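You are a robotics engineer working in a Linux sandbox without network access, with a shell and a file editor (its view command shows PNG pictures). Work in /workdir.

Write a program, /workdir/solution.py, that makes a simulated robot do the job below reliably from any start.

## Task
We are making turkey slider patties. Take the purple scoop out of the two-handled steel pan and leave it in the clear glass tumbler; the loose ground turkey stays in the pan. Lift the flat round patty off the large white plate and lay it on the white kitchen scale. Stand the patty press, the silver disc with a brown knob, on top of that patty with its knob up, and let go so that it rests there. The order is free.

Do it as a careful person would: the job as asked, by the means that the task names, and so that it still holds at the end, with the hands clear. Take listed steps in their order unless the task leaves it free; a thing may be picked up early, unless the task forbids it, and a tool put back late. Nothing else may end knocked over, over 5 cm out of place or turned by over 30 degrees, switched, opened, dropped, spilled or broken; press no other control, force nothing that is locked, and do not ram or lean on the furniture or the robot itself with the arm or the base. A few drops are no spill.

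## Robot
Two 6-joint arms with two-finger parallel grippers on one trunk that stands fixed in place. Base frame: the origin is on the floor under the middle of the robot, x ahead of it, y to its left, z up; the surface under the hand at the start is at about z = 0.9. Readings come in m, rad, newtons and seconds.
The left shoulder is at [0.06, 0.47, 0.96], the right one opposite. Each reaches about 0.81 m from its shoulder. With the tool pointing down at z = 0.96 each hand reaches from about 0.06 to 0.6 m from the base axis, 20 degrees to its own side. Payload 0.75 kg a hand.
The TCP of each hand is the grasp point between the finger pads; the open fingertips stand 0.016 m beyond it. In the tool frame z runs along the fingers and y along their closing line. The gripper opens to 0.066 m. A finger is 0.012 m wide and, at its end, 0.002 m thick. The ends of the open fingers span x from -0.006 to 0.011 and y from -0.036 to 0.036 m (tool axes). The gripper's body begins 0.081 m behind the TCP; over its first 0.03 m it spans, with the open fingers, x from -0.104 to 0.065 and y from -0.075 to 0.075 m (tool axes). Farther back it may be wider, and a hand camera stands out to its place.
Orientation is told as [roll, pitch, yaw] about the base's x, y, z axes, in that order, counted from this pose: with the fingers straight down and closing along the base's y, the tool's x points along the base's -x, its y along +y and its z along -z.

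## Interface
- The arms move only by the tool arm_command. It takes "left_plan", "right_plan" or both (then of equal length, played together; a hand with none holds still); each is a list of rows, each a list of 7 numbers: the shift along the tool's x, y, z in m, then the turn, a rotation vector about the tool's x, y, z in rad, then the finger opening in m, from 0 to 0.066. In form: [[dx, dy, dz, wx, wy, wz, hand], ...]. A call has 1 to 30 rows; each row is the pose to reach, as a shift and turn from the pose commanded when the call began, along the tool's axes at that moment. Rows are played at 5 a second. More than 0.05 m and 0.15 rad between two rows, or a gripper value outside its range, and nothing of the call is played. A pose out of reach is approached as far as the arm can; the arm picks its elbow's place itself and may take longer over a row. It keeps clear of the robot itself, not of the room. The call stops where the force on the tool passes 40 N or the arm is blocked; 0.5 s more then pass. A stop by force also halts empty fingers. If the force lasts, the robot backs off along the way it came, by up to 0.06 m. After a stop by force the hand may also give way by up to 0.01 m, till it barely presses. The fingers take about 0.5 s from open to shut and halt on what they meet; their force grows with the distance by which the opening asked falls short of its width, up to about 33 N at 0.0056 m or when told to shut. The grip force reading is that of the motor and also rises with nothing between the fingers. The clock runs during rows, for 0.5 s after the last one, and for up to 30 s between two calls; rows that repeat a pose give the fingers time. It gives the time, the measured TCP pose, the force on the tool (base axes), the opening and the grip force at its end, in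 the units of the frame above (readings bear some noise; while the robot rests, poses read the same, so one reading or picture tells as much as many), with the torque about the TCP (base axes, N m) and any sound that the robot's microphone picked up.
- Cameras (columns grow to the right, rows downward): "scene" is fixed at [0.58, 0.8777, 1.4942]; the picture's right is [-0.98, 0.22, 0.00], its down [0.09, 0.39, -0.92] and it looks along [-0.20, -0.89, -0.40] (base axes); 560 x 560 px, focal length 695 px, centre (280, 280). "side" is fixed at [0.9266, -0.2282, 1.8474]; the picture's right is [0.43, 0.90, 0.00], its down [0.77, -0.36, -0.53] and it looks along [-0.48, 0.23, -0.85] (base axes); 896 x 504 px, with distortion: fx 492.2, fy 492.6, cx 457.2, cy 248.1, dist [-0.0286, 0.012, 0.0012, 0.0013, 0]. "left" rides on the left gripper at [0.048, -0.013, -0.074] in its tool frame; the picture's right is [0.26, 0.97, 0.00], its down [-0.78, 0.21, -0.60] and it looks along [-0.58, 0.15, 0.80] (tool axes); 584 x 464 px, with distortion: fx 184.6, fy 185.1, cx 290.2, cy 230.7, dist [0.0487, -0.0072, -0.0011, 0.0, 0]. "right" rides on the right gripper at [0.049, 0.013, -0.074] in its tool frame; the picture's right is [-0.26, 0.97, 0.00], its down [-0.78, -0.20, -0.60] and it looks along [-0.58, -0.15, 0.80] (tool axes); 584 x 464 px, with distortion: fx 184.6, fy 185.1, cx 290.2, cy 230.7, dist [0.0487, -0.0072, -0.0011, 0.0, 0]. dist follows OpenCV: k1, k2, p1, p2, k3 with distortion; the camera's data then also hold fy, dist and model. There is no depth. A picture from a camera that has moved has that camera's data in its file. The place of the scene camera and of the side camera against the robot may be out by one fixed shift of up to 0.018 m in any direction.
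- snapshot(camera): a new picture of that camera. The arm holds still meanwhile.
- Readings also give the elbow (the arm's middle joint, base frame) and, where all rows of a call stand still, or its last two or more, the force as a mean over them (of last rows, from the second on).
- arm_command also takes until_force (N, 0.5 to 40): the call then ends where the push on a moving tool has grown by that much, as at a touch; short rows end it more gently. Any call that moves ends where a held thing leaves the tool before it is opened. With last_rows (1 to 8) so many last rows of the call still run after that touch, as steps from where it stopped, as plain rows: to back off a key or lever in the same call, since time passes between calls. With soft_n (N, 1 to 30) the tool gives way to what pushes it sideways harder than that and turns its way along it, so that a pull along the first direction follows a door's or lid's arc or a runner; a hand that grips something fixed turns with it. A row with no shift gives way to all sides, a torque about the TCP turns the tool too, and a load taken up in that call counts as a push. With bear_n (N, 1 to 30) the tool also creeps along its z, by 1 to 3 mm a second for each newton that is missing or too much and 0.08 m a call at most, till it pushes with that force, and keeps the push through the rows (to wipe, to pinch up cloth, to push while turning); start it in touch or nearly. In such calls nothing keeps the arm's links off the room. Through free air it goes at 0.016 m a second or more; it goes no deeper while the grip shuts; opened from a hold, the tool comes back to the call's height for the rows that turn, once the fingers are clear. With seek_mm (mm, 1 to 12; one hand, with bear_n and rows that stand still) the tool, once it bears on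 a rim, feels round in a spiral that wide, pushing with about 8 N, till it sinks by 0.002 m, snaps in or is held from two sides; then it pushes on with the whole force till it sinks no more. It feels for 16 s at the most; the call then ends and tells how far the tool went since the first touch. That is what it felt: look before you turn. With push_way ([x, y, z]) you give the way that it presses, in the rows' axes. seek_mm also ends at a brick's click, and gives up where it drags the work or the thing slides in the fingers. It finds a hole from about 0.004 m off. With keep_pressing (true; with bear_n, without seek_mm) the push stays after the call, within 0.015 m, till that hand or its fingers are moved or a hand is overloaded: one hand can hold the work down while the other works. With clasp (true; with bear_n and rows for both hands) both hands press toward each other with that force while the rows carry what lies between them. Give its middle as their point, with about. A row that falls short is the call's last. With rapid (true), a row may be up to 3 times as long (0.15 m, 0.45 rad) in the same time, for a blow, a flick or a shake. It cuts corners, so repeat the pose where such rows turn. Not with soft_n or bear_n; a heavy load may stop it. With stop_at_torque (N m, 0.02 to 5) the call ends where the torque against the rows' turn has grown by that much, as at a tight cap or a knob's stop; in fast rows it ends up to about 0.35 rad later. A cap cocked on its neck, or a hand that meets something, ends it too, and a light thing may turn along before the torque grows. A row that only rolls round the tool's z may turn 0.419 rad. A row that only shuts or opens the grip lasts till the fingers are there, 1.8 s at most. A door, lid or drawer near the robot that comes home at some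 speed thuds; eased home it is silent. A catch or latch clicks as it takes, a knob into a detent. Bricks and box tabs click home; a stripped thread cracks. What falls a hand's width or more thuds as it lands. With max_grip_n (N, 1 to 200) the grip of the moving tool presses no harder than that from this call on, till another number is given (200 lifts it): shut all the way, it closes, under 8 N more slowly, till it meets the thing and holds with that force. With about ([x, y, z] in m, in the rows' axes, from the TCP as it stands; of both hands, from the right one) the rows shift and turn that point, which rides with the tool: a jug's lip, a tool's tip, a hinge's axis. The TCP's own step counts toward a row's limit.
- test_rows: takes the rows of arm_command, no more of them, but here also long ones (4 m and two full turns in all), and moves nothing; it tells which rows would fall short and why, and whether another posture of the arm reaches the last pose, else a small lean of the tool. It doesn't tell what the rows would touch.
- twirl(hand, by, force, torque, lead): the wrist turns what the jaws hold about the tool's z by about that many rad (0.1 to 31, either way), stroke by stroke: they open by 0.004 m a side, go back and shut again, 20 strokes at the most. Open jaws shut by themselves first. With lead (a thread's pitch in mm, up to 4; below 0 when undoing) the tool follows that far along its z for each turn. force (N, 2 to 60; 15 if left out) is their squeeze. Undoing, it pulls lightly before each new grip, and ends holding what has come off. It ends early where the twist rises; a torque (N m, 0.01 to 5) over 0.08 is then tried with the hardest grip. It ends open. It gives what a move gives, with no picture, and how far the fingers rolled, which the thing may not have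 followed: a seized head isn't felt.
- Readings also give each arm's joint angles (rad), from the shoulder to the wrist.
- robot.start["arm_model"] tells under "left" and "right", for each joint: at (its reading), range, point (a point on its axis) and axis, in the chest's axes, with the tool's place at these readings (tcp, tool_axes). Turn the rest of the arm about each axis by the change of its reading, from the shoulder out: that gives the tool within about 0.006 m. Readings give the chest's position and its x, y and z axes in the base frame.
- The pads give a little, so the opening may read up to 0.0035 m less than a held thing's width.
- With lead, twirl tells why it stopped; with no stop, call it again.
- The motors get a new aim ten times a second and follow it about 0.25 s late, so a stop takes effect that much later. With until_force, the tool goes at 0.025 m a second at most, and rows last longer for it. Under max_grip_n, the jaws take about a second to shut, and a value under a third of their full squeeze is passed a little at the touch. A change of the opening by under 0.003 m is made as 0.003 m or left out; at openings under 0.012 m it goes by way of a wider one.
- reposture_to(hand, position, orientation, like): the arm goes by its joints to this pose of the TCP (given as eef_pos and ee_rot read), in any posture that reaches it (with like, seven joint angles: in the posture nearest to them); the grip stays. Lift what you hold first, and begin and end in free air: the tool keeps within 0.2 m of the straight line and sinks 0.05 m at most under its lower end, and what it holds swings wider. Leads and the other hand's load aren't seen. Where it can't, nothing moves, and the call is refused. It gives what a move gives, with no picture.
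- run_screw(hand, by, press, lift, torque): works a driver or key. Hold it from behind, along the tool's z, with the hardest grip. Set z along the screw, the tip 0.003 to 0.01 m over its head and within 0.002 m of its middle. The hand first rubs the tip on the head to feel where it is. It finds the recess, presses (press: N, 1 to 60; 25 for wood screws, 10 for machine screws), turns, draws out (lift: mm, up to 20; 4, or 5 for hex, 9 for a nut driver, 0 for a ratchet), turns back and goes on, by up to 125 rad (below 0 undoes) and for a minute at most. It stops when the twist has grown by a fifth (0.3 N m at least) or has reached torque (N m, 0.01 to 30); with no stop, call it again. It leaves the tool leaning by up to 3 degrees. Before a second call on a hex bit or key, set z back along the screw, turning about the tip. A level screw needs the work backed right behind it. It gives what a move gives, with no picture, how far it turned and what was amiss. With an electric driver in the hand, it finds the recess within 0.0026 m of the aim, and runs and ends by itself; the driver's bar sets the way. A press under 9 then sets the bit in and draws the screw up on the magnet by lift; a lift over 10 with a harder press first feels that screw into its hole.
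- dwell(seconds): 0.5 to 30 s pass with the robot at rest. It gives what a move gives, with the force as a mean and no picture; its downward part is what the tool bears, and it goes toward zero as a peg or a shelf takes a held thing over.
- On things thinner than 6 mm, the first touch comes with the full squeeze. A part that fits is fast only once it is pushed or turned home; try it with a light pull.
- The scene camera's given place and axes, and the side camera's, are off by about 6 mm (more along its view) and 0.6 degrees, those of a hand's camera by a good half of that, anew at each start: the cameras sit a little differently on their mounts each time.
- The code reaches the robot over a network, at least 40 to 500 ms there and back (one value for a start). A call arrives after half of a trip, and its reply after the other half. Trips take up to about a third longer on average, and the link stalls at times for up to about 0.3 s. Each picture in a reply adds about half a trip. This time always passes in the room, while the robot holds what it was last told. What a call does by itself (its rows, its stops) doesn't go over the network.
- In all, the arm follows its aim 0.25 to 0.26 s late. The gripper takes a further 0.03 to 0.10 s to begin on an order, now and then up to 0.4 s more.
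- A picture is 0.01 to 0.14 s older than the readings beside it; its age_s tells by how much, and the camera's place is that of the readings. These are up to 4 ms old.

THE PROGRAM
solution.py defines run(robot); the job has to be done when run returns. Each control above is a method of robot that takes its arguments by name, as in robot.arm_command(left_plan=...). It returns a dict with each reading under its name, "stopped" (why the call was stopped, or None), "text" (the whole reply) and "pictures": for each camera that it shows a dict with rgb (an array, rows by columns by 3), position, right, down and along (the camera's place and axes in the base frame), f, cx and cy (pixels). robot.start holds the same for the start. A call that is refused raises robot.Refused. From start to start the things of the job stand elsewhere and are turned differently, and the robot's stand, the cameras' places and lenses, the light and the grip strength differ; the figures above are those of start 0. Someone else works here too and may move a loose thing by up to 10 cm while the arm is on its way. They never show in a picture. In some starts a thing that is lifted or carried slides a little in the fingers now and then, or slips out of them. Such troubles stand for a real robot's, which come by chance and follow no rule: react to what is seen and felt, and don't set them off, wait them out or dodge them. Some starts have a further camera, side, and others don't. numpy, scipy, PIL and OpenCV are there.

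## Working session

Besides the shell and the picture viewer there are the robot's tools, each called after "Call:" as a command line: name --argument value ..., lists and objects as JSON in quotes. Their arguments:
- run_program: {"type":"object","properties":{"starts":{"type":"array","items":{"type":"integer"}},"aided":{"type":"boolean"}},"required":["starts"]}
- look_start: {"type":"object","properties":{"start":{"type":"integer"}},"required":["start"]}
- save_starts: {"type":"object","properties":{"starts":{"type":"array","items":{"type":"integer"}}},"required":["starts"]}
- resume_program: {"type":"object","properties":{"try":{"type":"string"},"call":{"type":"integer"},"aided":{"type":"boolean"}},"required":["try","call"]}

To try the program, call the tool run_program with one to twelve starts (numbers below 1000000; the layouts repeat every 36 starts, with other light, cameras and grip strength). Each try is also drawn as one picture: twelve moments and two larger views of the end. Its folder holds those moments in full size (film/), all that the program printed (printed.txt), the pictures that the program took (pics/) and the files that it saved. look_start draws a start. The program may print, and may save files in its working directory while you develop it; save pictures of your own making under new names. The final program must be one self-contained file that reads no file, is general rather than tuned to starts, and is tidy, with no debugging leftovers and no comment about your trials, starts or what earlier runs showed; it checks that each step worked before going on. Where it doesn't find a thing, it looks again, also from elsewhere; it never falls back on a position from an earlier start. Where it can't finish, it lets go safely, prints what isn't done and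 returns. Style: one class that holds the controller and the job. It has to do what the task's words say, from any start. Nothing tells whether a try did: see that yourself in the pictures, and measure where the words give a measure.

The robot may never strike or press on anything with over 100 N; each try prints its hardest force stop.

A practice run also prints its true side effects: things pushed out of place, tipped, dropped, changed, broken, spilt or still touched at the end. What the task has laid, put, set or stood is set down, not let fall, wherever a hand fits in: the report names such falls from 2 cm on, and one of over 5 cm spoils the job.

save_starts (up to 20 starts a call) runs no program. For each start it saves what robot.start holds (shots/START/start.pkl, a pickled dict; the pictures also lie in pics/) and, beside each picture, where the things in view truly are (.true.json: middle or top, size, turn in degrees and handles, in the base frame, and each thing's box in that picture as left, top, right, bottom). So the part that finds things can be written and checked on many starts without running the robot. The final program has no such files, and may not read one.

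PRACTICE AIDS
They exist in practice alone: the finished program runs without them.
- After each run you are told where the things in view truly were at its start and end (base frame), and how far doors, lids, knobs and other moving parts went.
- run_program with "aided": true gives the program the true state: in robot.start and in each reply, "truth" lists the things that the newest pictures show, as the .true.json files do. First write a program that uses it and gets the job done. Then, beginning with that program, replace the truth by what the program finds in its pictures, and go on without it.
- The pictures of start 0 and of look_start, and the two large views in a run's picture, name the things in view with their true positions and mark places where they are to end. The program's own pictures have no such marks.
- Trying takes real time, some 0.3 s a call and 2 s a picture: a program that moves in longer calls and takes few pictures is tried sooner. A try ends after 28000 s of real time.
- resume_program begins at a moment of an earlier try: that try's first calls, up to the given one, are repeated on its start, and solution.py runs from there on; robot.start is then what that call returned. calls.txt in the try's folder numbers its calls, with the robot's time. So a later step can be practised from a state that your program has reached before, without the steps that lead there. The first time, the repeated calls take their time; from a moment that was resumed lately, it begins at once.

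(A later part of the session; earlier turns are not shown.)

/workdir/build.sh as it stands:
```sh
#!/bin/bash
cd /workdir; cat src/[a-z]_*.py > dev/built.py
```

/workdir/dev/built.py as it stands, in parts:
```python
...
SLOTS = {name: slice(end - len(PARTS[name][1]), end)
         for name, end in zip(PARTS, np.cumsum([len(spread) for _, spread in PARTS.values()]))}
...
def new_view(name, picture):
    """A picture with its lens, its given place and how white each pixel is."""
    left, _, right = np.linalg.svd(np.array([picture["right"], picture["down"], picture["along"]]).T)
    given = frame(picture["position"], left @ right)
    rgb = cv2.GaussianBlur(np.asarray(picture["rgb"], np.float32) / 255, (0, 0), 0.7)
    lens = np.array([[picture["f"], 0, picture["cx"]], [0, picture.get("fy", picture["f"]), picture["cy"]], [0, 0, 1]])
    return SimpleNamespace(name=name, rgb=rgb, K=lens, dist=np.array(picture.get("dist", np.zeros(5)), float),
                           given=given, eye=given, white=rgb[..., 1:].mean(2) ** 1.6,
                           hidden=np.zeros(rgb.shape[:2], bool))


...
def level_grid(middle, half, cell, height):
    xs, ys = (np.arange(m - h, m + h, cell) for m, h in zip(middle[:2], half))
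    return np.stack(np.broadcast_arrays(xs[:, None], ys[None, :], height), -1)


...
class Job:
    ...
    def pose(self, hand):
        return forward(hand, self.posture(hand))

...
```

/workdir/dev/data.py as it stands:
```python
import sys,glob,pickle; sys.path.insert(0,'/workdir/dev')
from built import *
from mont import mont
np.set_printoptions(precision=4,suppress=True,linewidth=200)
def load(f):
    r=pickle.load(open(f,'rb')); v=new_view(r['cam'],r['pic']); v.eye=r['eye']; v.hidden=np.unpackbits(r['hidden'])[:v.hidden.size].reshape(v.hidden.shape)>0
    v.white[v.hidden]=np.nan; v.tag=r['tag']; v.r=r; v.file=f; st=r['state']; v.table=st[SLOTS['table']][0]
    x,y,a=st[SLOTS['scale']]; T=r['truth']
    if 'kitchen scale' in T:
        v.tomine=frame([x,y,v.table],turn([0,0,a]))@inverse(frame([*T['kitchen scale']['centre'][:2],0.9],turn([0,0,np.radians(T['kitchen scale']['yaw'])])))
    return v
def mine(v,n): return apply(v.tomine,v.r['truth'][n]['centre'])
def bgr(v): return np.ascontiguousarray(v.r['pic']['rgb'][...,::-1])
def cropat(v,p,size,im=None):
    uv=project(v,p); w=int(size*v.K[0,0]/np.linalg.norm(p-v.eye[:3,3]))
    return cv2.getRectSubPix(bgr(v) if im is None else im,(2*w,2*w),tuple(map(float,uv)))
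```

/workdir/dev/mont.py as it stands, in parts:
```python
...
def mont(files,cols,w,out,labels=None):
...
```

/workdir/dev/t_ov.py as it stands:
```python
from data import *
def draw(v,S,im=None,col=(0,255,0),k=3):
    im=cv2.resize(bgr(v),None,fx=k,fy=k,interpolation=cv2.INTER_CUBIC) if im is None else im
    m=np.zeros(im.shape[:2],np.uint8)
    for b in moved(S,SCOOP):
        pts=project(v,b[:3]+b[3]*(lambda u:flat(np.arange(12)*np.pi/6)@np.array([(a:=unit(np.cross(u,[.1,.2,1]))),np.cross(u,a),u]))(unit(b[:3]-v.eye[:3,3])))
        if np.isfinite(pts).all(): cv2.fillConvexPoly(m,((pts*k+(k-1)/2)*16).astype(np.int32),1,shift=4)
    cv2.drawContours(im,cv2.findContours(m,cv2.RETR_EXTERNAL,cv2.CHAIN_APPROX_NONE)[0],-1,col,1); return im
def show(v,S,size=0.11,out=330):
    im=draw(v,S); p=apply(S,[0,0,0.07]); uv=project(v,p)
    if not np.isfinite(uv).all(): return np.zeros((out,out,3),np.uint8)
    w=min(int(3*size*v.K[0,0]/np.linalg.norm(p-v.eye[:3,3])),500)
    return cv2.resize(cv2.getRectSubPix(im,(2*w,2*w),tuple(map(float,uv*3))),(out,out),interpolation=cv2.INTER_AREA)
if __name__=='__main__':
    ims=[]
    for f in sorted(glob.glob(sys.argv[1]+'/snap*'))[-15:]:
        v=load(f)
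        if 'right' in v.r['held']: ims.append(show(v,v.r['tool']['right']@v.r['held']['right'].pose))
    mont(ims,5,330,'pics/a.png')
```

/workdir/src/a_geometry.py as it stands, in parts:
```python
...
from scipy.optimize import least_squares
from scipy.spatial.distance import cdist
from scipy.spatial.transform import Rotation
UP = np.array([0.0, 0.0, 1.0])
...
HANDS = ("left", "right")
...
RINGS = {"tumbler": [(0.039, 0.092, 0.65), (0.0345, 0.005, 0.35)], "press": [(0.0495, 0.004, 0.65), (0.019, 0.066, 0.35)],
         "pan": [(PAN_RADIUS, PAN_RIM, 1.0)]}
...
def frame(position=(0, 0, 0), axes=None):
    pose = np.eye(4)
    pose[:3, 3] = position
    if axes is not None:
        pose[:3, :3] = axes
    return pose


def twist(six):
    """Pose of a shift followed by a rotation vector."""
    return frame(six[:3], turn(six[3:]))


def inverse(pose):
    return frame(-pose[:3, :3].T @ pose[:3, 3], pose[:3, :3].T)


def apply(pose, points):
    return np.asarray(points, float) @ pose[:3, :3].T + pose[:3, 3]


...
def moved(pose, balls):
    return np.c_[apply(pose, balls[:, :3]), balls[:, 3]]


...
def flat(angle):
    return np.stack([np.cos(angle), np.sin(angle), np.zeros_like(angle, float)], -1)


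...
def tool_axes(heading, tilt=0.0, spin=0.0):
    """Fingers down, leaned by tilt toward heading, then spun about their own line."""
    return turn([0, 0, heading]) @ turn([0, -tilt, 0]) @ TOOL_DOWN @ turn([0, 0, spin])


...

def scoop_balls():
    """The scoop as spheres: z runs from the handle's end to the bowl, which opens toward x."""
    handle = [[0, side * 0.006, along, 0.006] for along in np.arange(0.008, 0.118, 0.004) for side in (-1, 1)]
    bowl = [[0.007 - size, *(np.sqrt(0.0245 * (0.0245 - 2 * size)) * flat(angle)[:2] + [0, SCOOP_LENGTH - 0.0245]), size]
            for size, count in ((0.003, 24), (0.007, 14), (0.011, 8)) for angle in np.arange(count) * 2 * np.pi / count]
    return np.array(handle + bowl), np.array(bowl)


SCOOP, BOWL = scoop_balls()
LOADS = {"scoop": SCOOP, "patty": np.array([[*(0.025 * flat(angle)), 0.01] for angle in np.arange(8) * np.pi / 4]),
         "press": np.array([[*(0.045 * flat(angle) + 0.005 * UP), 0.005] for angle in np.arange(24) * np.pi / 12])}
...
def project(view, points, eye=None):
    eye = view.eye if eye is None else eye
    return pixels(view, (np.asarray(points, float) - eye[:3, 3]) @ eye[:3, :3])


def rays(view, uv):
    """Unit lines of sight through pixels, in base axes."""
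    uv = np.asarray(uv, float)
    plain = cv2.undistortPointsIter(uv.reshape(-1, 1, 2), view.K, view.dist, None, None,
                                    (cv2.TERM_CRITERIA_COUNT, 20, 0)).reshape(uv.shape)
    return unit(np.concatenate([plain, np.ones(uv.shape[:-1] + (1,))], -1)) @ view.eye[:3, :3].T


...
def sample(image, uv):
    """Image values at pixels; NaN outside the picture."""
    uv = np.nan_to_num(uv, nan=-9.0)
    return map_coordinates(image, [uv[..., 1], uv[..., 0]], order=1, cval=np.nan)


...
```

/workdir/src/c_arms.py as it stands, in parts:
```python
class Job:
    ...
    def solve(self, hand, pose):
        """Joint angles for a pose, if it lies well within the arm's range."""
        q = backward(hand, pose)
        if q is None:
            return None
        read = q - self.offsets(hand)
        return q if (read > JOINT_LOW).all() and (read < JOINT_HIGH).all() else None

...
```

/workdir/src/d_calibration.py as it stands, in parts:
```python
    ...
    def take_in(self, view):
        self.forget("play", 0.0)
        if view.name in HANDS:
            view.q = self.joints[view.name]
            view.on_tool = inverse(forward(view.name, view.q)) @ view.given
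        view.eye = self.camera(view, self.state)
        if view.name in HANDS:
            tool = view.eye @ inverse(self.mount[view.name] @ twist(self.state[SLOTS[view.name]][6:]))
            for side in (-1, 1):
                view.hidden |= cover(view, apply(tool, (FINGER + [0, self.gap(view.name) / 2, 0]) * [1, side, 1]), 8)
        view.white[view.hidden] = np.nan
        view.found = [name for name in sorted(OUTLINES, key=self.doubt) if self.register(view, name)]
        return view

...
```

View /workdir/pics/a.png

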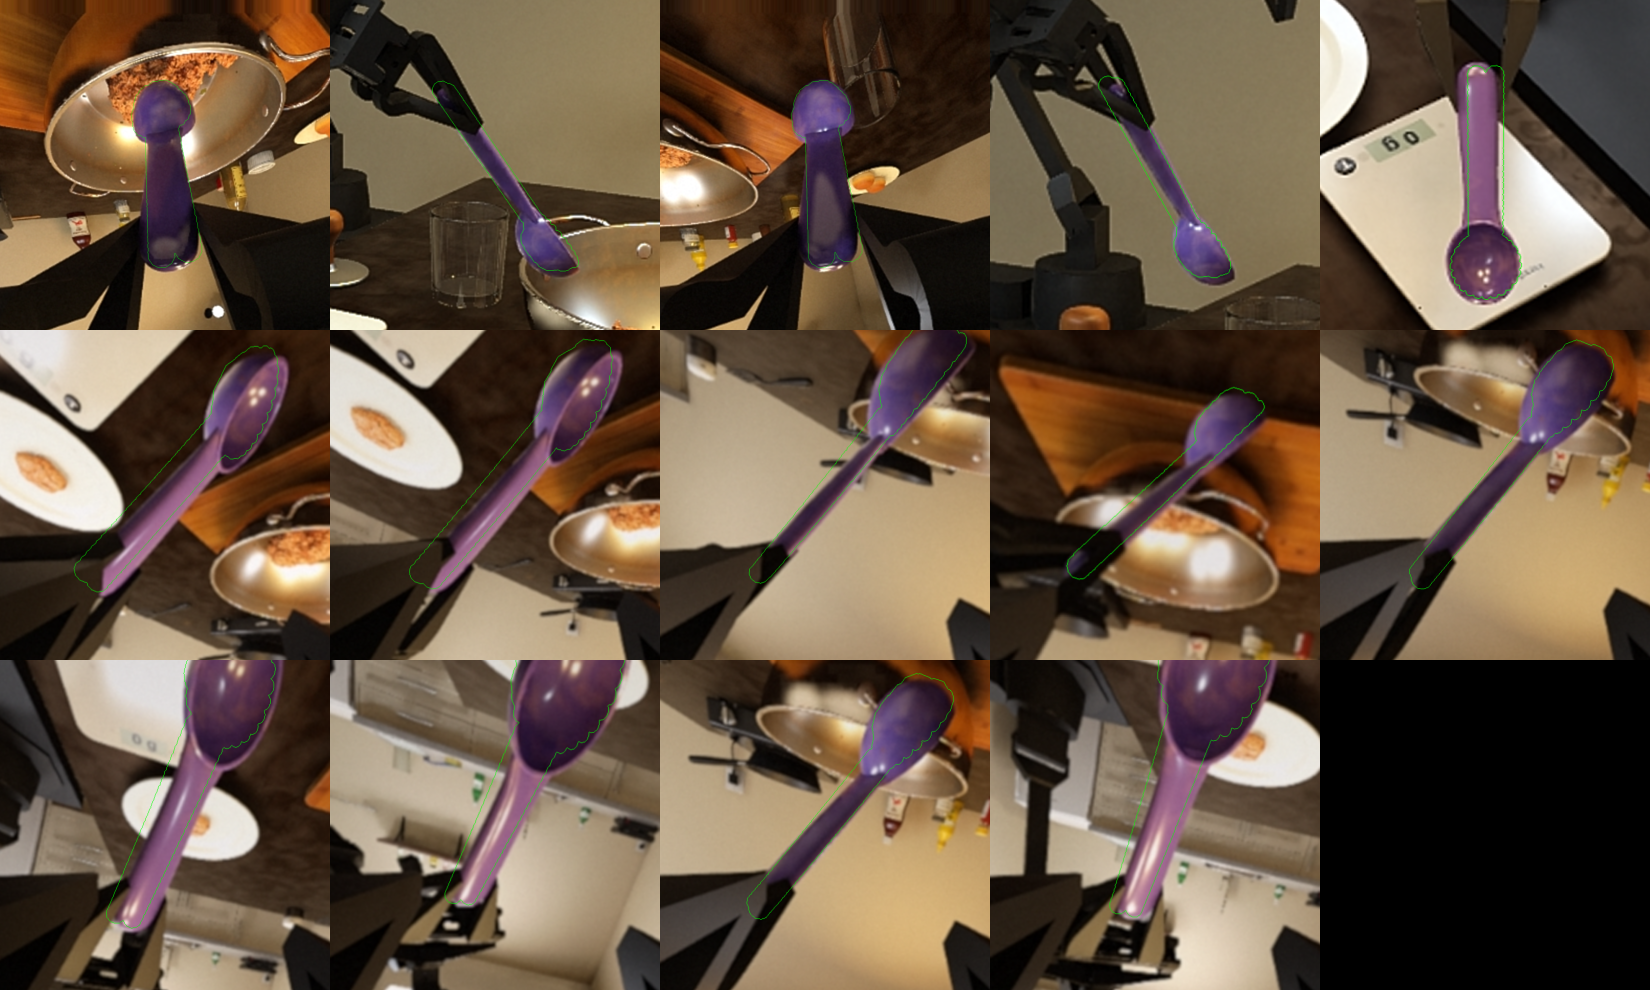

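```bash
cd /workdir; cat >> src/b_vision.py <<'E'


def ring_score(view, name, base, middle, half, cell):
    """For each place of a level grid, how well a picture's edges follow the circles of a thing standing there."""
    total = 0.0
    for radius, height, weight in RINGS[name]:
        margin = int(radius / cell) + 5
        grid = level_grid(middle, np.add(half, margin * cell), cell, base + height)
        along_x, along_y = np.gradient(sample(view.shade, project(view, grid)))
        seen, slope = np.isfinite(along_x + along_y), np.nan_to_num(along_x + 1j * along_y)
        energy = cv2.GaussianBlur(np.abs(slope) ** 2, (0, 0), 1.0)
        field = slope ** 2 / (energy + 1e-9 + (2 * np.median(energy[seen]) if seen.sum() > 200 else np.inf))
        steps = cell * np.arange(-margin, margin + 1)
        offset = steps[:, None] + 1j * steps
        ring = np.exp(-0.5 * ((np.abs(offset) - radius) / cell) ** 2)
        kernel = ring / ring.sum() * np.exp(-2j * np.angle(offset))
        total = total + weight * fftconvolve(field, kernel, "valid").real
    return total, grid[margin:-margin, margin:-margin] * [1, 1, 0] + base * UP


def spot_rings(views, name, base, middle, half):
    """Where a round thing stands, seen in several pictures: the mean score and the pose."""
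    cells = (0.004, 0.002) if name == "pan" else (0.002, 0.001)
    for cell, reach in zip(cells, (half, (0.012, 0.012))):
        scores, grids = zip(*[ring_score(view, name, base, middle, reach, cell) for view in views])
        score = np.mean(scores, 0)
        middle = grids[0][np.unravel_index(score.argmax(), score.shape)]
    return score.max(), frame(middle)


def purple_outline(view):
    """Up to sixty pixels around the purple patches of a picture."""
    red, green, blue = np.moveaxis(view.rgb, 2, 0)
    purple = np.minimum(blue - green, 3 * (red - green) + 0.03) / (blue + green + 0.12)
    count, labels = cv2.connectedComponents((purple > 0.03).astype(np.uint8))
    strong = np.bincount(labels[purple > 0.1], minlength=count)
    mask = (strong >= max(12, 0.15 * strong.max()))[labels]
    outlines = cv2.findContours(mask.astype(np.uint8), cv2.RETR_EXTERNAL, cv2.CHAIN_APPROX_NONE)[0]
    uv = np.concatenate([outline[:, 0] for outline in outlines] + [np.zeros((0, 2))])
    return uv[::len(uv) // 60 + 1]


def scoop_sights(views, hand=None):
    """Lines of sight along the scoop's outline, in base axes or in those of the hand that holds it."""
    origins, lines, blur = [np.zeros((0, 3))], [np.zeros((0, 3))], []
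    for view in views:
        uv, into = purple_outline(view), inverse(view.tools[hand]) if hand else np.eye(4)
        if len(uv):
            origins.append(np.tile(apply(into, view.eye[:3, 3]), (len(uv), 1)))
            lines.append(rays(view, uv) @ into[:3, :3].T)
            blur += [1 / view.K[0, 0]] * len(uv)
    return SimpleNamespace(origins=np.concatenate(origins), lines=np.concatenate(lines), blur=np.array(blur),
                           views=len(lines) - 1)


def scoop_misses(sights, pose, slack=0.001):
    """How far each line of sight passes from the scoop; one that cuts it counts little, since things hide its parts."""
    origins, lines = apply(inverse(pose), sights.origins), sights.lines @ pose[:3, :3]
    along = lines @ SCOOP[:, :3].T - (lines * origins).sum(1, keepdims=True)
    gap = (np.sqrt(np.abs(cdist(origins, SCOOP[:, :3], "sqeuclidean") - along ** 2)) - SCOOP[:, 3]).min(1)
    miss = gap / np.hypot(slack, sights.blur * np.linalg.norm(origins - SCOOP[:, :3].mean(0), axis=1))
    knee = np.where(miss > 0, 3.0, 1.0)
    return np.sign(miss) * knee * np.sqrt(np.log1p((miss / knee) ** 2))


def fit_scoop(sights, guesses, shift, angle):
    """The scoop's pose near one of some guesses, and the share of its outline that fits."""
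    spread = np.repeat([shift, angle], 3) / 2
    fits = []
    for guess in guesses:
        six = np.zeros(6)
        for slack in (0.008, 0.003, 0.001):
            fit = least_squares(lambda s: np.r_[scoop_misses(sights, guess @ twist(s), slack), s / spread], six,
                                x_scale=np.repeat([0.01, 0.1], 3), max_nfev=15, ftol=1e-3)
            six = fit.x
        fits.append((fit.cost, guess @ twist(six), np.mean(np.abs(fit.fun[:-6]) < 1.1)))
    return min(fits, key=lambda fit: fit[0])[1:]
E
python3 - <<'E'
p='/workdir/src/a_geometry.py'; s=open(p).read()
s=s.replace("from scipy.spatial.distance","from scipy.signal import fftconvolve\nfrom scipy.spatial.distance")
open(p,'w').write(s)
p='/workdir/src/d_calibration.py'; s=open(p).read()
s=s.replace("        view.white[view.hidden] = np.nan\n","        view.white[view.hidden] = view.shade[view.hidden] = np.nan\n        view.tools = {hand: self.pose(hand) for hand in HANDS}\n")
open(p,'w').write(s)
p='/workdir/src/b_vision.py'; s=open(p).read()
s=s.replace("                           hidden=np.zeros(rgb.shape[:2], bool))","                           shade=np.log(rgb.mean(2) + 0.04), hidden=np.zeros(rgb.shape[:2], bool))")
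open(p,'w').write(s)
p='/workdir/dev/data.py'; s=open(p).read()
s=s.replace("v.white[v.hidden]=np.nan;","v.white[v.hidden]=v.shade[v.hidden]=np.nan; v.tools=r.get('tool');")
open(p,'w').write(s)
E
./build.sh; cat > dev/t_shape.py <<'E'
from t_ov import *
import built,t_ov,time
V=[load(f) for f in sorted(glob.glob('runs/024_start12/snap*'))[20:]]
S=scoop_sights(V,'right'); g=V[0].r['held']['right'].pose
def shape(p):
    bend,t0,t1,w0,w1,R,rim,D,top,slope=p
    H=[]
    for z in np.linspace(0.004,0.116,29):
        u=z/0.116; t=t0+(t1-t0)*u; w=w0+(w1-w0)*u
        if z<0.007: w=w-top; t=t*0.8
        H+=[[bend*4*u*(1-u),s*(w-t),z,t] for s in(-1,1)]
    B=[[rim-size*k+slope*np.sqrt(R*(R-2*size))*np.sin(a),np.sqrt(R*(R-2*size))*np.cos(a),0.164-R+np.sqrt(R*(R-2*size))*np.sin(a),size] for size,n,k in((0.003,30,1),(0.007,16,D),(0.011,8,D)) for a in np.arange(n)*2*np.pi/n]
    return np.array(H+B)
t=time.time(); P,sh=fit_scoop(S,[g],0.01,0.2); print(sh,time.time()-t,inverse(g)@P)
p0=np.array([0,0.006,0.004,0.0125,0.012,0.0245,0.005,1,0.003,0])
def f(x):
    built.SCOOP=shape(x[6:]); return np.r_[scoop_misses(S,P@twist(x[:6])),(x[6:]-p0)/np.array([.005]*7+[.3,.005,.1])]
r=least_squares(f,np.r_[np.zeros(6),p0],x_scale=np.array([.01]*3+[.1]*3+[.003]*7+[.1,.003,.1])); print(r.x,np.mean(abs(r.fun)<1.1)); P=P@twist(r.x[:6]); t_ov.SCOOP=shape(r.x[6:]); print(P)
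mont([show(v,v.tools['right']@P) for v in V],5,330,'pics/a.png')
for v in V[3:6]:
    T=inverse(v.tomine)@v.tools['right']@P; b=moved(np.eye(4),t_ov.SCOOP); c=((b[:,:3]-b[:,3:]).min(0)+(b[:,:3]+b[:,3:]).max(0))/2
    print(c,(b[:,:3]+b[:,3:]).max(0)-(b[:,:3]-b[:,3:]).min(0),apply(T,c),np.degrees(np.arcsin(-T[2,2])),np.degrees(np.arctan2(T[1,2],T[0,2])),v.r['truth']['purple portion scoop'])
E
python3 dev/t_shape.py
```

```text
0.5544174135723432 0.04940223693847656 [[ 0.9996 -0.0272 -0.0042  0.0024]
 [ 0.0271  0.9993 -0.0239  0.0047]
 [ 0.0049  0.0238  0.9997 -0.0005]
 [ 0.      0.      0.      1.    ]]
[ 0.0004 -0.0007  0.0006 -0.011   0.0082 -0.0026 -0.0012  0.0049  0.0042  0.0155  0.0104  0.0275  0.0077  1.3531  0.0078  0.0247] 0.7206068268015171
[[-0.9342  0.0232  0.356  -0.0075]
 [-0.0197 -0.9997  0.0134 -0.003 ]
 [ 0.3562  0.0055  0.9344 -0.0123]
 [ 0.      0.      0.      1.    ]]
[-0.0051  0.      0.0819] [0.0268 0.0547 0.1635] [ 0.4327 -0.0021  1.1004] 59.432830025403995 60.253050134586154 {'name': 'purple portion scoop', 'centre': [0.436, -0.009, 1.098], 'size': [0.164, 0.049, 0.026], 'yaw': 61.0, 'tilt': 58, 'foot_top_z': [1.019, 1.176]}
[-0.0051  0.      0.0819] [0.0268 0.0547 0.1635] [ 0.4364 -0.0081  1.1004] 59.43306251527464 59.59726365788177 {'name': 'purple portion scoop', 'centre': [0.436, -0.009, 1.098], 'size': [0.164, 0.049, 0.026], 'yaw': 61.0, 'tilt': 58, 'foot_top_z': [1.019, 1.176]}
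[-0.0051  0.      0.0819] [0.0268 0.0547 0.1635] [ 0.4357 -0.0085  1.1005] 59.433407283701435 59.60003754272555 {'name': 'purple portion scoop', 'centre': [0.436, -0.009, 1.098], 'size': [0.164, 0.049, 0.026], 'yaw': 61.0, 'tilt': 58, 'foot_top_z': [1.02, 1.177]}
```

View /workdir/pics/a.png

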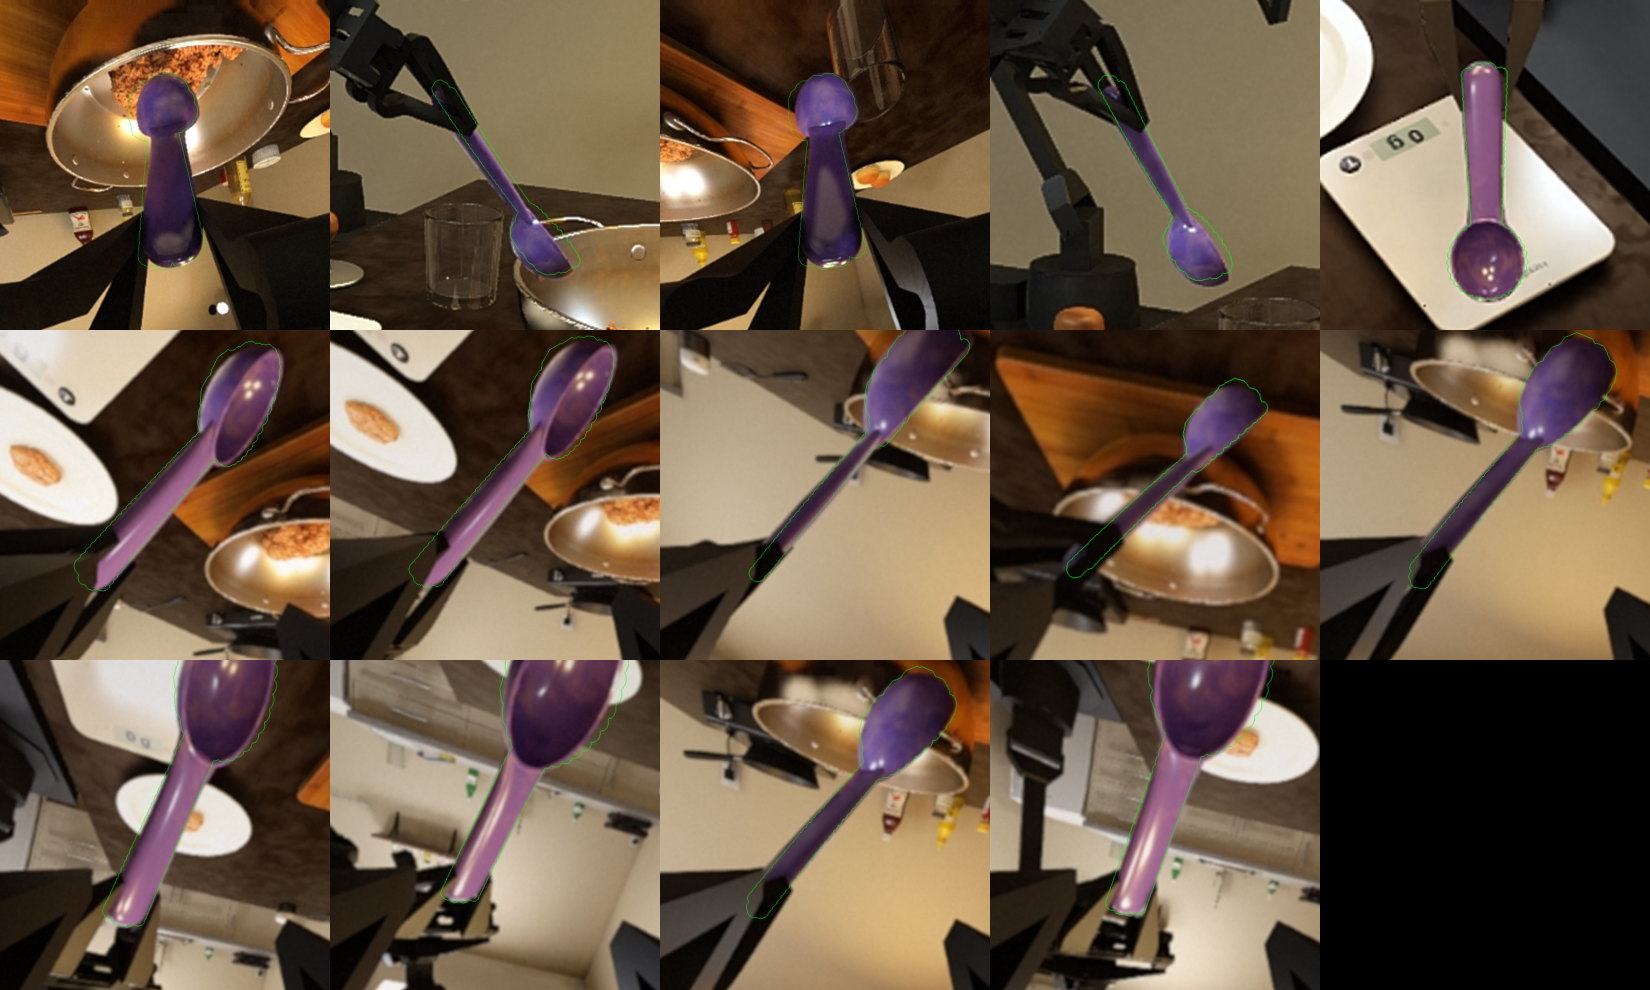

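```bash
cd /workdir; sed -i "s/\[20:\]\]/[24:]]/; s/^for v in V\[3:6\]/for v in V[:2]/" dev/t_shape.py; python3 dev/t_shape.py
```

```text
0.6708185053380783 0.04166293144226074 [[ 0.9996 -0.0269  0.0059  0.0016]
 [ 0.027   0.9991 -0.0313  0.0068]
 [-0.0051  0.0315  0.9995 -0.0007]
 [ 0.      0.      0.      1.    ]]
[ 0.0012  0.      0.0007  0.0006  0.0104  0.018  -0.0019  0.0047  0.0043  0.0135  0.0106  0.0273  0.0054  1.2182  0.0065  0.0585] 0.8461538461538461
[[-0.9376  0.0491  0.3441 -0.0076]
 [-0.0404 -0.9987  0.0323 -0.0058]
 [ 0.3452  0.0164  0.9384 -0.0125]
 [ 0.      0.      0.      1.    ]]
[-0.0065  0.      0.082 ] [0.0265 0.0543 0.1634] [ 0.4371 -0.0089  1.1003] 58.665971759378166 61.64275551593047 {'name': 'purple portion scoop', 'centre': [0.436, -0.009, 1.098], 'size': [0.164, 0.049, 0.026], 'yaw': 61.0, 'tilt': 58, 'foot_top_z': [1.019, 1.176]}
[-0.0065  0.      0.082 ] [0.0265 0.0543 0.1634] [ 0.4364 -0.0094  1.1004] 58.66629617291559 61.645520464049454 {'name': 'purple portion scoop', 'centre': [0.436, -0.009, 1.098], 'size': [0.164, 0.049, 0.026], 'yaw': 61.0, 'tilt': 58, 'foot_top_z': [1.02, 1.177]}
```

View /workdir/pics/a.png

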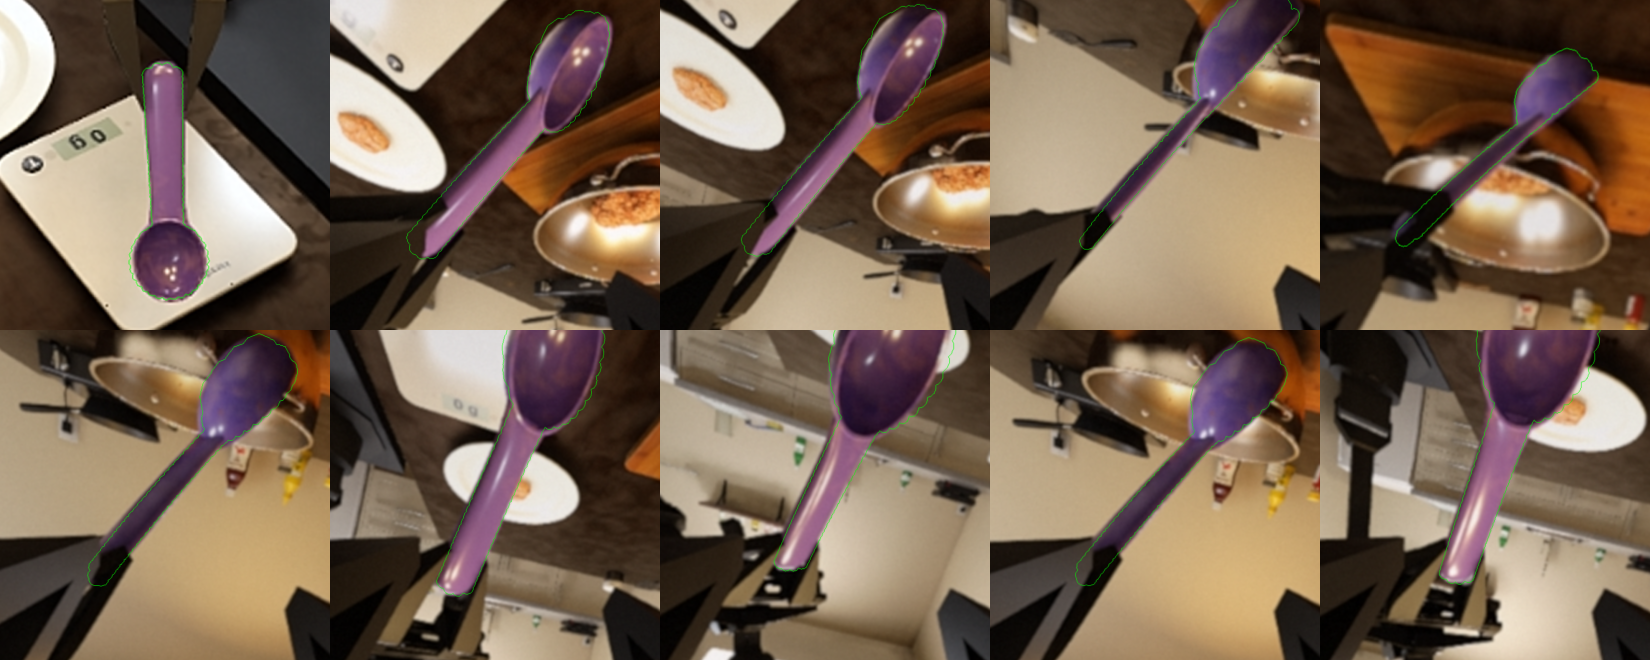

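```bash
cd /workdir; cat dev/replay.py; head -30 runs/024_start12/log.txt | cut -c1-200 | grep look; cat > dev/t_own.py <<'E'
from t_ov import *
V=[load(f) for f in sorted(glob.glob('runs/024_start12/snap*'))]
g=V[20].r['held']['right'].pose
for k in (20,22): print(inverse(g)@fit_scoop(scoop_sights([V[k]],'right'),[g],0.01,0.2)[0])
for v in V[5:]:
    s=v.r['state']; print(v.file[-22:],np.round(np.degrees(s[SLOTS['right']][:6]),2),np.round(s[SLOTS['right']][6:]*1e3,1),s[SLOTS['scale']],s[SLOTS['plate']][:2],s[SLOTS['table']])
E
python3 dev/t_own.py
```

```text
# offline replay of recorded snapshots through the calibration
import sys,glob,pickle,time; sys.path.insert(0,'/workdir/dev')
from built import *
np.set_printoptions(precision=2,suppress=True,linewidth=220)
def offline(run):
    s=int(run.rstrip('/').split('start')[1])
    st=pickle.load(open(run+'/start.pkl','rb')) if glob.glob(run+'/start.pkl') else pickle.load(open(f'/workdir/shots/{s}/start.pkl','rb'))
    return Job(SimpleNamespace(start=st))
def feed(j,r):
    j.note(r['read']); return j.take_in(new_view(r['cam'],r['pic']))
if __name__=='__main__':
  for run in sys.argv[1:]:
    j=offline(run); F=sorted(glob.glob(run+'/snap*.pkl')); F=F[2:5]+F[:2]+F[5:]
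    for f in F:
        r=pickle.load(open(f,'rb')); t=time.time(); j.debug=None; v=feed(j,r)
        print(f.split('/')[-1][4:-4].ljust(20),v.found,np.array(j.debug or 0),'play',np.degrees(j.state[SLOTS['play']]),f'{time.time()-t:.2f}')
    for h in HANDS: x=j.state[SLOTS[h]]; print(h,np.degrees(x[:6]),x[6:9]*1e3,np.degrees(x[9:]))
    for h in FIXED: x=j.state[SLOTS[h]]; print(h,x[:3]*1e3,np.degrees(x[3:]))
    print(j.state[36:]*1e3, r['truth']['turkey patty']['centre'])
  look 0 right first ['plate', 'scale'] play [ 0.    0.    0.   -0.01  0.01 -0.01]
  look 1 right cal ['plate', 'scale'] play [-0.03 -0.03 -0.03 -0.03 -0.03  0.05]
  look 2 right cal ['plate', 'scale'] play [-0.04 -0.08 -0.1   0.09 -0.07  0.04]
  look 3 right cal ['plate', 'scale'] play [-0.05  0.06  0.06  0.03  0.09 -0.03]
  look 4 right cal ['plate', 'scale'] play [-0.03 -0.01  0.01 -0.02  0.03 -0.06]
  look 5 right cal ['plate', 'scale'] play [ 0.02  0.04  0.   -0.01  0.06  0.08]
  look 6 right cal ['plate', 'scale'] play [ 0.01  0.04  0.01  0.08 -0.03 -0.04]
  look 7 right cal ['plate', 'scale'] play [ 0.02  0.03  0.06  0.05  0.05 -0.02]
  look 8 scene s ['plate', 'scale'] play [0. 0. 0. 0. 0. 0.]
  look 9 side s ['plate', 'scale'] play [0. 0. 0. 0. 0. 0.]
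  look 10 left cal ['plate', 'scale'] play [ 0.    0.01 -0.   -0.01 -0.01  0.03]
  look 11 left cal ['scale'] play [-0.02 -0.01  0.01  0.01  0.08 -0.04]
  look 12 left cal ['plate', 'scale'] play [ 0.   -0.03 -0.03  0.01 -0.13  0.04]
  look 13 left cal ['scale', 'plate'] play [ 0.02  0.05  0.01  0.05 -0.05  0.03]
  look 14 left cal ['scale', 'plate'] play [-0.01 -0.01  0.   -0.04 -0.05  0.04]
  look 15 left cal ['scale', 'plate'] play [-0.    0.01  0.01 -0.02  0.02 -0.02]
[[ 0.9947 -0.0872  0.0541 -0.0057]
 [ 0.0886  0.9958 -0.0228  0.0015]
 [-0.0519  0.0275  0.9983 -0.0033]
 [ 0.      0.      0.      1.    ]]
[[ 0.9889 -0.1447  0.034  -0.006 ]
 [ 0.1458  0.9888 -0.0323  0.0021]
 [-0.0289  0.0368  0.9989 -0.0036]
 [ 0.      0.      0.      1.    ]]
/snap005_right_cal.pkl [-1.46  0.23 -0.44 -0.24  0.87 -2.61] [ 2.8  1.1  1.3 -1.4 -1.2 -2.8] [ 0.3791 -0.1379 -0.0299] [ 0.4525 -0.391 ] [0.8991]
/snap006_right_cal.pkl [-1.4   0.25 -0.44 -0.21  0.88 -2.67] [ 2.5  0.9  1.5 -2.  -1.  -2.6] [ 0.3786 -0.1378 -0.0279] [ 0.4524 -0.3906] [0.8988]
/snap007_right_cal.pkl [-1.31  0.2  -0.36 -0.2   0.86 -2.67] [ 2.4  1.4  1.5 -1.6 -1.2 -2.8] [ 0.3779 -0.1375 -0.0264] [ 0.4521 -0.3901] [0.8992]
12/snap008_scene_s.pkl [-1.11  0.19 -0.37 -0.2   0.87 -2.67] [ 2.4  1.5  1.6 -1.4 -1.3 -2.8] [ 0.3743 -0.1434 -0.0123] [ 0.4518 -0.3887] [0.8994]
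t12/snap009_side_s.pkl [-0.88  0.2  -0.38 -0.19  0.87 -2.67] [ 2.4  1.4  1.6 -1.5 -1.2 -2.8] [ 0.3698 -0.1361  0.0048] [ 0.4515 -0.3871] [0.8994]
2/snap010_left_cal.pkl [ 0.01  0.23 -0.39 -0.19  0.86 -2.68] [ 2.4  1.4  1.6 -1.6 -1.2 -2.8] [ 0.3706 -0.1291 -0.002 ] [ 0.4504 -0.381 ] [0.8992]
2/snap011_left_cal.pkl [ 0.04  0.24 -0.39 -0.19  0.86 -2.68] [ 2.4  1.3  1.6 -1.7 -1.2 -2.8] [ 0.3707 -0.1289 -0.002 ] [ 0.4504 -0.3808] [0.8992]
2/snap012_left_cal.pkl [ 0.12  0.25 -0.4  -0.18  0.86 -2.67] [ 2.4  1.3  1.3 -2.1 -1.1 -2.8] [ 0.3699 -0.1286  0.0008] [ 0.4503 -0.3803] [0.8991]
2/snap013_left_cal.pkl [ 0.21  0.26 -0.41 -0.18  0.86 -2.67] [ 2.4  1.3  1.3 -2.2 -1.1 -2.8] [ 0.3705 -0.1282 -0.0015] [ 0.4502 -0.3797] [0.8991]
2/snap014_left_cal.pkl [ 0.29  0.26 -0.44 -0.18  0.89 -2.67] [ 2.4  1.4  1.1 -2.3 -1.1 -2.7] [ 0.3705 -0.1275 -0.0023] [ 0.45   -0.3792] [0.8993]
2/snap015_left_cal.pkl [ 0.36  0.25 -0.43 -0.18  0.89 -2.67] [ 2.4  1.4  1.3 -2.1 -1.1 -2.8] [ 0.3706 -0.1274 -0.0027] [ 0.4499 -0.3786] [0.8993]
2/snap016_left_cal.pkl [ 0.44  0.26 -0.42 -0.18  0.88 -2.67] [ 2.4  1.3  1.3 -2.  -1.1 -2.8] [ 0.3706 -0.1271 -0.0032] [ 0.4498 -0.3781] [0.8992]
/snap017_right_pre.pkl [ 0.44  0.26 -0.42 -0.18  0.88 -2.67] [ 2.4  1.3  1.3 -2.  -1.1 -2.8] [ 0.3706 -0.1271 -0.0032] [ 0.4498 -0.3781] [0.8992]
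2/snap018_right_at.pkl [ 0.44  0.26 -0.42 -0.18  0.88 -2.67] [ 2.4  1.3  1.3 -2.  -1.1 -2.8] [ 0.3706 -0.1271 -0.0032] [ 0.4498 -0.3781] [0.8992]
snap019_right_shut.pkl [ 0.44  0.26 -0.42 -0.18  0.88 -2.67] [ 2.4  1.3  1.3 -2.  -1.1 -2.8] [ 0.3706 -0.1271 -0.0032] [ 0.4498 -0.3781] [0.8992]
/snap020_right_out.pkl [ 0.44  0.26 -0.42 -0.18  0.88 -2.67] [ 2.4  1.3  1.3 -2.  -1.1 -2.8] [ 0.3706 -0.1271 -0.0032] [ 0.4498 -0.3781] [0.8992]
/snap021_scene_out.pkl [ 0.45  0.25 -0.42 -0.18  0.87 -2.68] [ 2.4  1.4  1.4 -2.  -1.1 -2.8] [ 0.3723 -0.1321 -0.0149] [ 0.4498 -0.378 ] [0.8992]
snap022_right_show.pkl [ 0.45  0.25 -0.42 -0.18  0.87 -2.68] [ 2.4  1.4  1.4 -2.  -1.1 -2.8] [ 0.3723 -0.1321 -0.0149] [ 0.4498 -0.378 ] [0.8992]
snap023_scene_show.pkl [ 0.46  0.25 -0.42 -0.18  0.87 -2.68] [ 2.4  1.4  1.4 -1.9 -1.1 -2.8] [ 0.3724 -0.132  -0.0157] [ 0.4498 -0.3779] [0.8992]
/snap024_side_show.pkl [ 0.42  0.25 -0.42 -0.18  0.87 -2.68] [ 2.4  1.4  1.4 -1.9 -1.1 -2.8] [ 0.3705 -0.1269 -0.005 ] [ 0.4499 -0.3782] [0.8993]
snap025_left_carve.pkl [ 0.42  0.25 -0.41 -0.18  0.87 -2.68] [ 2.4  1.3  1.4 -1.9 -1.1 -2.8] [ 0.3705 -0.1271 -0.005 ] [ 0.4499 -0.3782] [0.8992]
snap026_left_carve.pkl [ 0.41  0.26 -0.41 -0.18  0.86 -2.68] [ 2.4  1.3  1.4 -2.  -1.1 -2.8] [ 0.3705 -0.1273 -0.0049] [ 0.4499 -0.3782] [0.8991]
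snap027_left_carve.pkl [ 0.41  0.26 -0.41 -0.18  0.86 -2.68] [ 2.4  1.3  1.4 -2.  -1.1 -2.8] [ 0.3705 -0.1273 -0.0049] [ 0.4499 -0.3782] [0.8991]
snap028_left_carve.pkl [ 0.41  0.26 -0.41 -0.18  0.86 -2.68] [ 2.4  1.3  1.4 -2.  -1.1 -2.8] [ 0.3705 -0.1274 -0.0049] [ 0.4499 -0.3783] [0.8991]
snap029_left_carve.pkl [ 0.41  0.26 -0.41 -0.18  0.86 -2.68] [ 2.4  1.3  1.4 -2.  -1.1 -2.8] [ 0.3705 -0.1274 -0.0049] [ 0.4499 -0.3783] [0.8991]
snap030_left_carve.pkl [ 0.44  0.26 -0.42 -0.18  0.87 -2.68] [ 2.4  1.3  1.4 -2.  -1.1 -2.8] [ 0.3704 -0.1272 -0.0045] [ 0.4499 -0.3781] [0.8992]
snap031_left_carve.pkl [ 0.43  0.26 -0.4  -0.18  0.85 -2.68] [ 2.4  1.3  1.5 -2.  -1.1 -2.8] [ 0.3705 -0.1272 -0.0045] [ 0.45   -0.3781] [0.899]
snap032_left_carve.pkl [ 0.43  0.26 -0.4  -0.18  0.85 -2.68] [ 2.4  1.3  1.5 -2.  -1.1 -2.8] [ 0.3705 -0.1272 -0.0045] [ 0.45   -0.3781] [0.899]
snap033_left_carve.pkl [ 0.47  0.26 -0.4  -0.18  0.84 -2.68] [ 2.4  1.3  1.5 -2.  -1.1 -2.8] [ 0.3704 -0.127  -0.0045] [ 0.4499 -0.3778] [0.899]
```

```bash
cd /workdir; python3 - <<'E'
p='src/a_geometry.py'; s=open(p).read()
a=s.index('def scoop_balls'); b=s.index('SCOOP, BOWL =')
s=s[:a]+'''def scoop_balls():
    """The scoop and its bowl as spheres: z runs from the handle's end to the bowl, which opens toward x."""
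    handle = [[-0.001, side * min(0.0085 - 0.02 * along, 0.6 * along), along, 0.0047]
              for along in np.linspace(0.0047, 0.112, 27) for side in (-1, 1)]
    bowl = [[0.0055 - 1.15 * size, *(np.sqrt(1 - size / 0.0125) * flat(angle)[:2] * (0.025, 0.028) + (0, 0.137)), size]
            for size, count in ((0.003, 28), (0.007, 14), (0.0115, 6)) for angle in np.arange(count) * 2 * np.pi / count]
    return np.array(handle + bowl), np.array(bowl)


'''+s[b:]
open(p,'w').write(s)
p='src/b_vision.py'; s=open(p).read()
s+='''

def spot_scoop(sights, table):
    """A scoop at rest, its bowl on the ground, from several pictures: its pose and the share of its outline that fits."""
    across = np.eye(3) - sights.lines[:, :, None] * sights.lines[:, None]
    weight = np.ones(len(across))
    for _ in range(8):
        middle = np.linalg.solve(np.einsum("n,nij->ij", weight, across), np.einsum("n,nij,nj->i", weight, across, sights.origins))
        weight = 1 / (0.03 ** 2 + (np.einsum("nij,nj->ni", across, middle - sights.origins) ** 2).sum(1))
    guesses = []
    for heading, tilt, along in product(np.arange(16) * np.pi / 8, np.arange(0.3, 1.6, 0.3), np.arange(0.02, 0.13, 0.025)):
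        guess = frame(middle, tool_axes(heading, tilt, np.pi)) @ frame([0, 0, -along])
        if -0.01 < apply(guess, BOWL[:, :3].mean(0))[2] - table < 0.075:
            guesses.append(guess)
    guesses.sort(key=lambda guess: (scoop_misses(sights, guess, 0.008) ** 2).sum())
    rolled = [guess @ twist([0, 0, 0, 0, 0, roll]) for guess in guesses[:4] for roll in (0, np.pi / 2, np.pi, -np.pi / 2)]
    return fit_scoop(sights, rolled, 0.05, 1.0) if rolled else (None, 0.0)
'''
open(p,'w').write(s)
E
./build.sh; cat > dev/t_find.py <<'E'
from t_ov import *
import time
def regauge(V):
    for v in V: v.eye=V[-1].tomine@inverse(v.tomine)@v.eye
def peaks(S,g,p):
    d=np.linalg.norm(g[...,:2]-p[:2],axis=-1); k=np.unravel_index(np.where(d<0.012,S,-1).argmax(),S.shape); k2=np.unravel_index(np.where(d>0.025,S,-1).argmax(),S.shape)
    return f'{S[k]:.2f} / {S[k2]:.2f} {np.round(g[k2]-p,2)[:2]}'
def serr(v,S):
    T=inverse(v.tomine)@S; return np.round(1e3*(apply(T,[-0.0065,0,0.082])-v.r['truth']['purple portion scoop']['centre']),1),np.round([np.degrees(np.arcsin(-T[2,2])),np.degrees(np.arctan2(T[1,2],T[0,2])),np.degrees(np.arctan2(T[2,1],T[2,0]))],1)
if __name__=='__main__':
  ims=[]
  for R in sorted(glob.glob('runs/023*')):
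    V=[load(f) for f in sorted(glob.glob(R+'/snap*'))]; regauge(V)
    sets={'R':[v for v in V if v.tag in('cal','first') and v.name=='right'],'L':[v for v in V if v.tag=='cal' and v.name=='left']}
    for n,N in [('tumbler','tumbler'),('press','patty press')]:
        p=mine(V[-1],N); out=[]
        for k,vs in sets.items():
            SS=[ring_score(v,n,v.table,(0.45,0),(0.3,0.6),0.002) for v in vs]; g=SS[0][1]; A=np.array([s for s,_ in SS])
            out.append(k+' mean '+peaks(A.mean(0),g,p)+' top3 '+peaks(np.sort(A,0)[-3:].mean(0),g,p))
        vs=[v for v in V if v.name=='left' and v.tag in (n,n[:3])]; sc,P=spot_rings(vs,n,V[-1].table,p,(0.15,0.15))
        print(R[9:],n[:5],' | '.join(out),'close %.2f'%sc,np.round(1e3*(P[:3,3]-p)[:2]))
    cal=sets['R']+sets['L']+[v for v in V if v.name=='scene']; t=time.time(); si=scoop_sights(cal); S,sh=spot_scoop(si,V[-1].table); print('   scoop',si.views,round(sh,2),*serr(V[-1],S),round(time.time()-t,1))
    cl=[v for v in V if v.tag in('scoop','handle')]; S2,sh=fit_scoop(scoop_sights(cl),[S],0.015,0.3); print('   close',round(sh,2),*serr(V[-1],S2))
    sc,P=spot_rings(cal,'pan',V[-1].table,S[:3,3],(0.25,0.25)); print('   pan',round(sc,2),np.round(1e3*(P[:3,3]-mine(V[-1],'steel mixing pan'))[:2]))
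E
python3 dev/t_find.py
```

```text
start1 tumbl R mean 0.06 / 0.13 [-0.02 -0.51] top3 0.15 / 0.21 [-0.17 -0.15] | L mean 0.42 / 0.13 [-0.17 -0.04] top3 0.59 / 0.26 [-0.17 -0.04] close 0.57 [-1.  2.]
start1 press R mean 0.34 / 0.14 [ 0.12 -0.3 ] top3 0.67 / 0.21 [ 0.11 -0.31] | L mean 0.42 / 0.15 [ 0.02 -0.17] top3 0.75 / 0.25 [ 0.03 -0.31] close 0.83 [0. 0.]
   scoop 13 0.96 [-4.2 -7.4 12.8] [54.9 45.3  0.4] 1.2
   close 0.8 [-5.4 -7.3 14.3] [55.3 44.3  2. ]
   pan 0.24 [3. 2.]
start12 tumbl R mean 0.06 / 0.13 [-0.01 -0.5 ] top3 0.14 / 0.21 [-0.16 -0.14] | L mean 0.42 / 0.12 [-0.18 -0.03] top3 0.55 / 0.26 [-0.18 -0.03] close 0.51 [-1.  0.]Traceback (most recent call last):
  File "/workdir/dev/t_find.py", line 20, in <module>
    vs=[v for v in V if v.name=='left' and v.tag in (n,n[:3])]; sc,P=spot_rings(vs,n,V[-1].table,p,(0.15,0.15))
                                                                     ~~~~~~~~~~^^^^^^^^^^^^^^^^^^^^^^^^^^^^^^^^
  File "/workdir/dev/built.py", line 385, in spot_rings
    scores, grids = zip(*[ring_score(view, name, base, middle, reach, cell) for view in views])
                          ~~~~~~~~~~^^^^^^^^^^^^^^^^^^^^^^^^^^^^^^^^^^^^^^^
  File "/workdir/dev/built.py", line 377, in ring_score
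    total = total + weight * fftconvolve(field, kernel, "valid").real
            ~~~~~~^~~~~~~~~~~~~~~~~~~~~~~~~~~~~~~~~~~~~~~~~~~~~~~~~~~
ValueError: operands could not be broadcast together with shapes (24,24) (25,25) 
```

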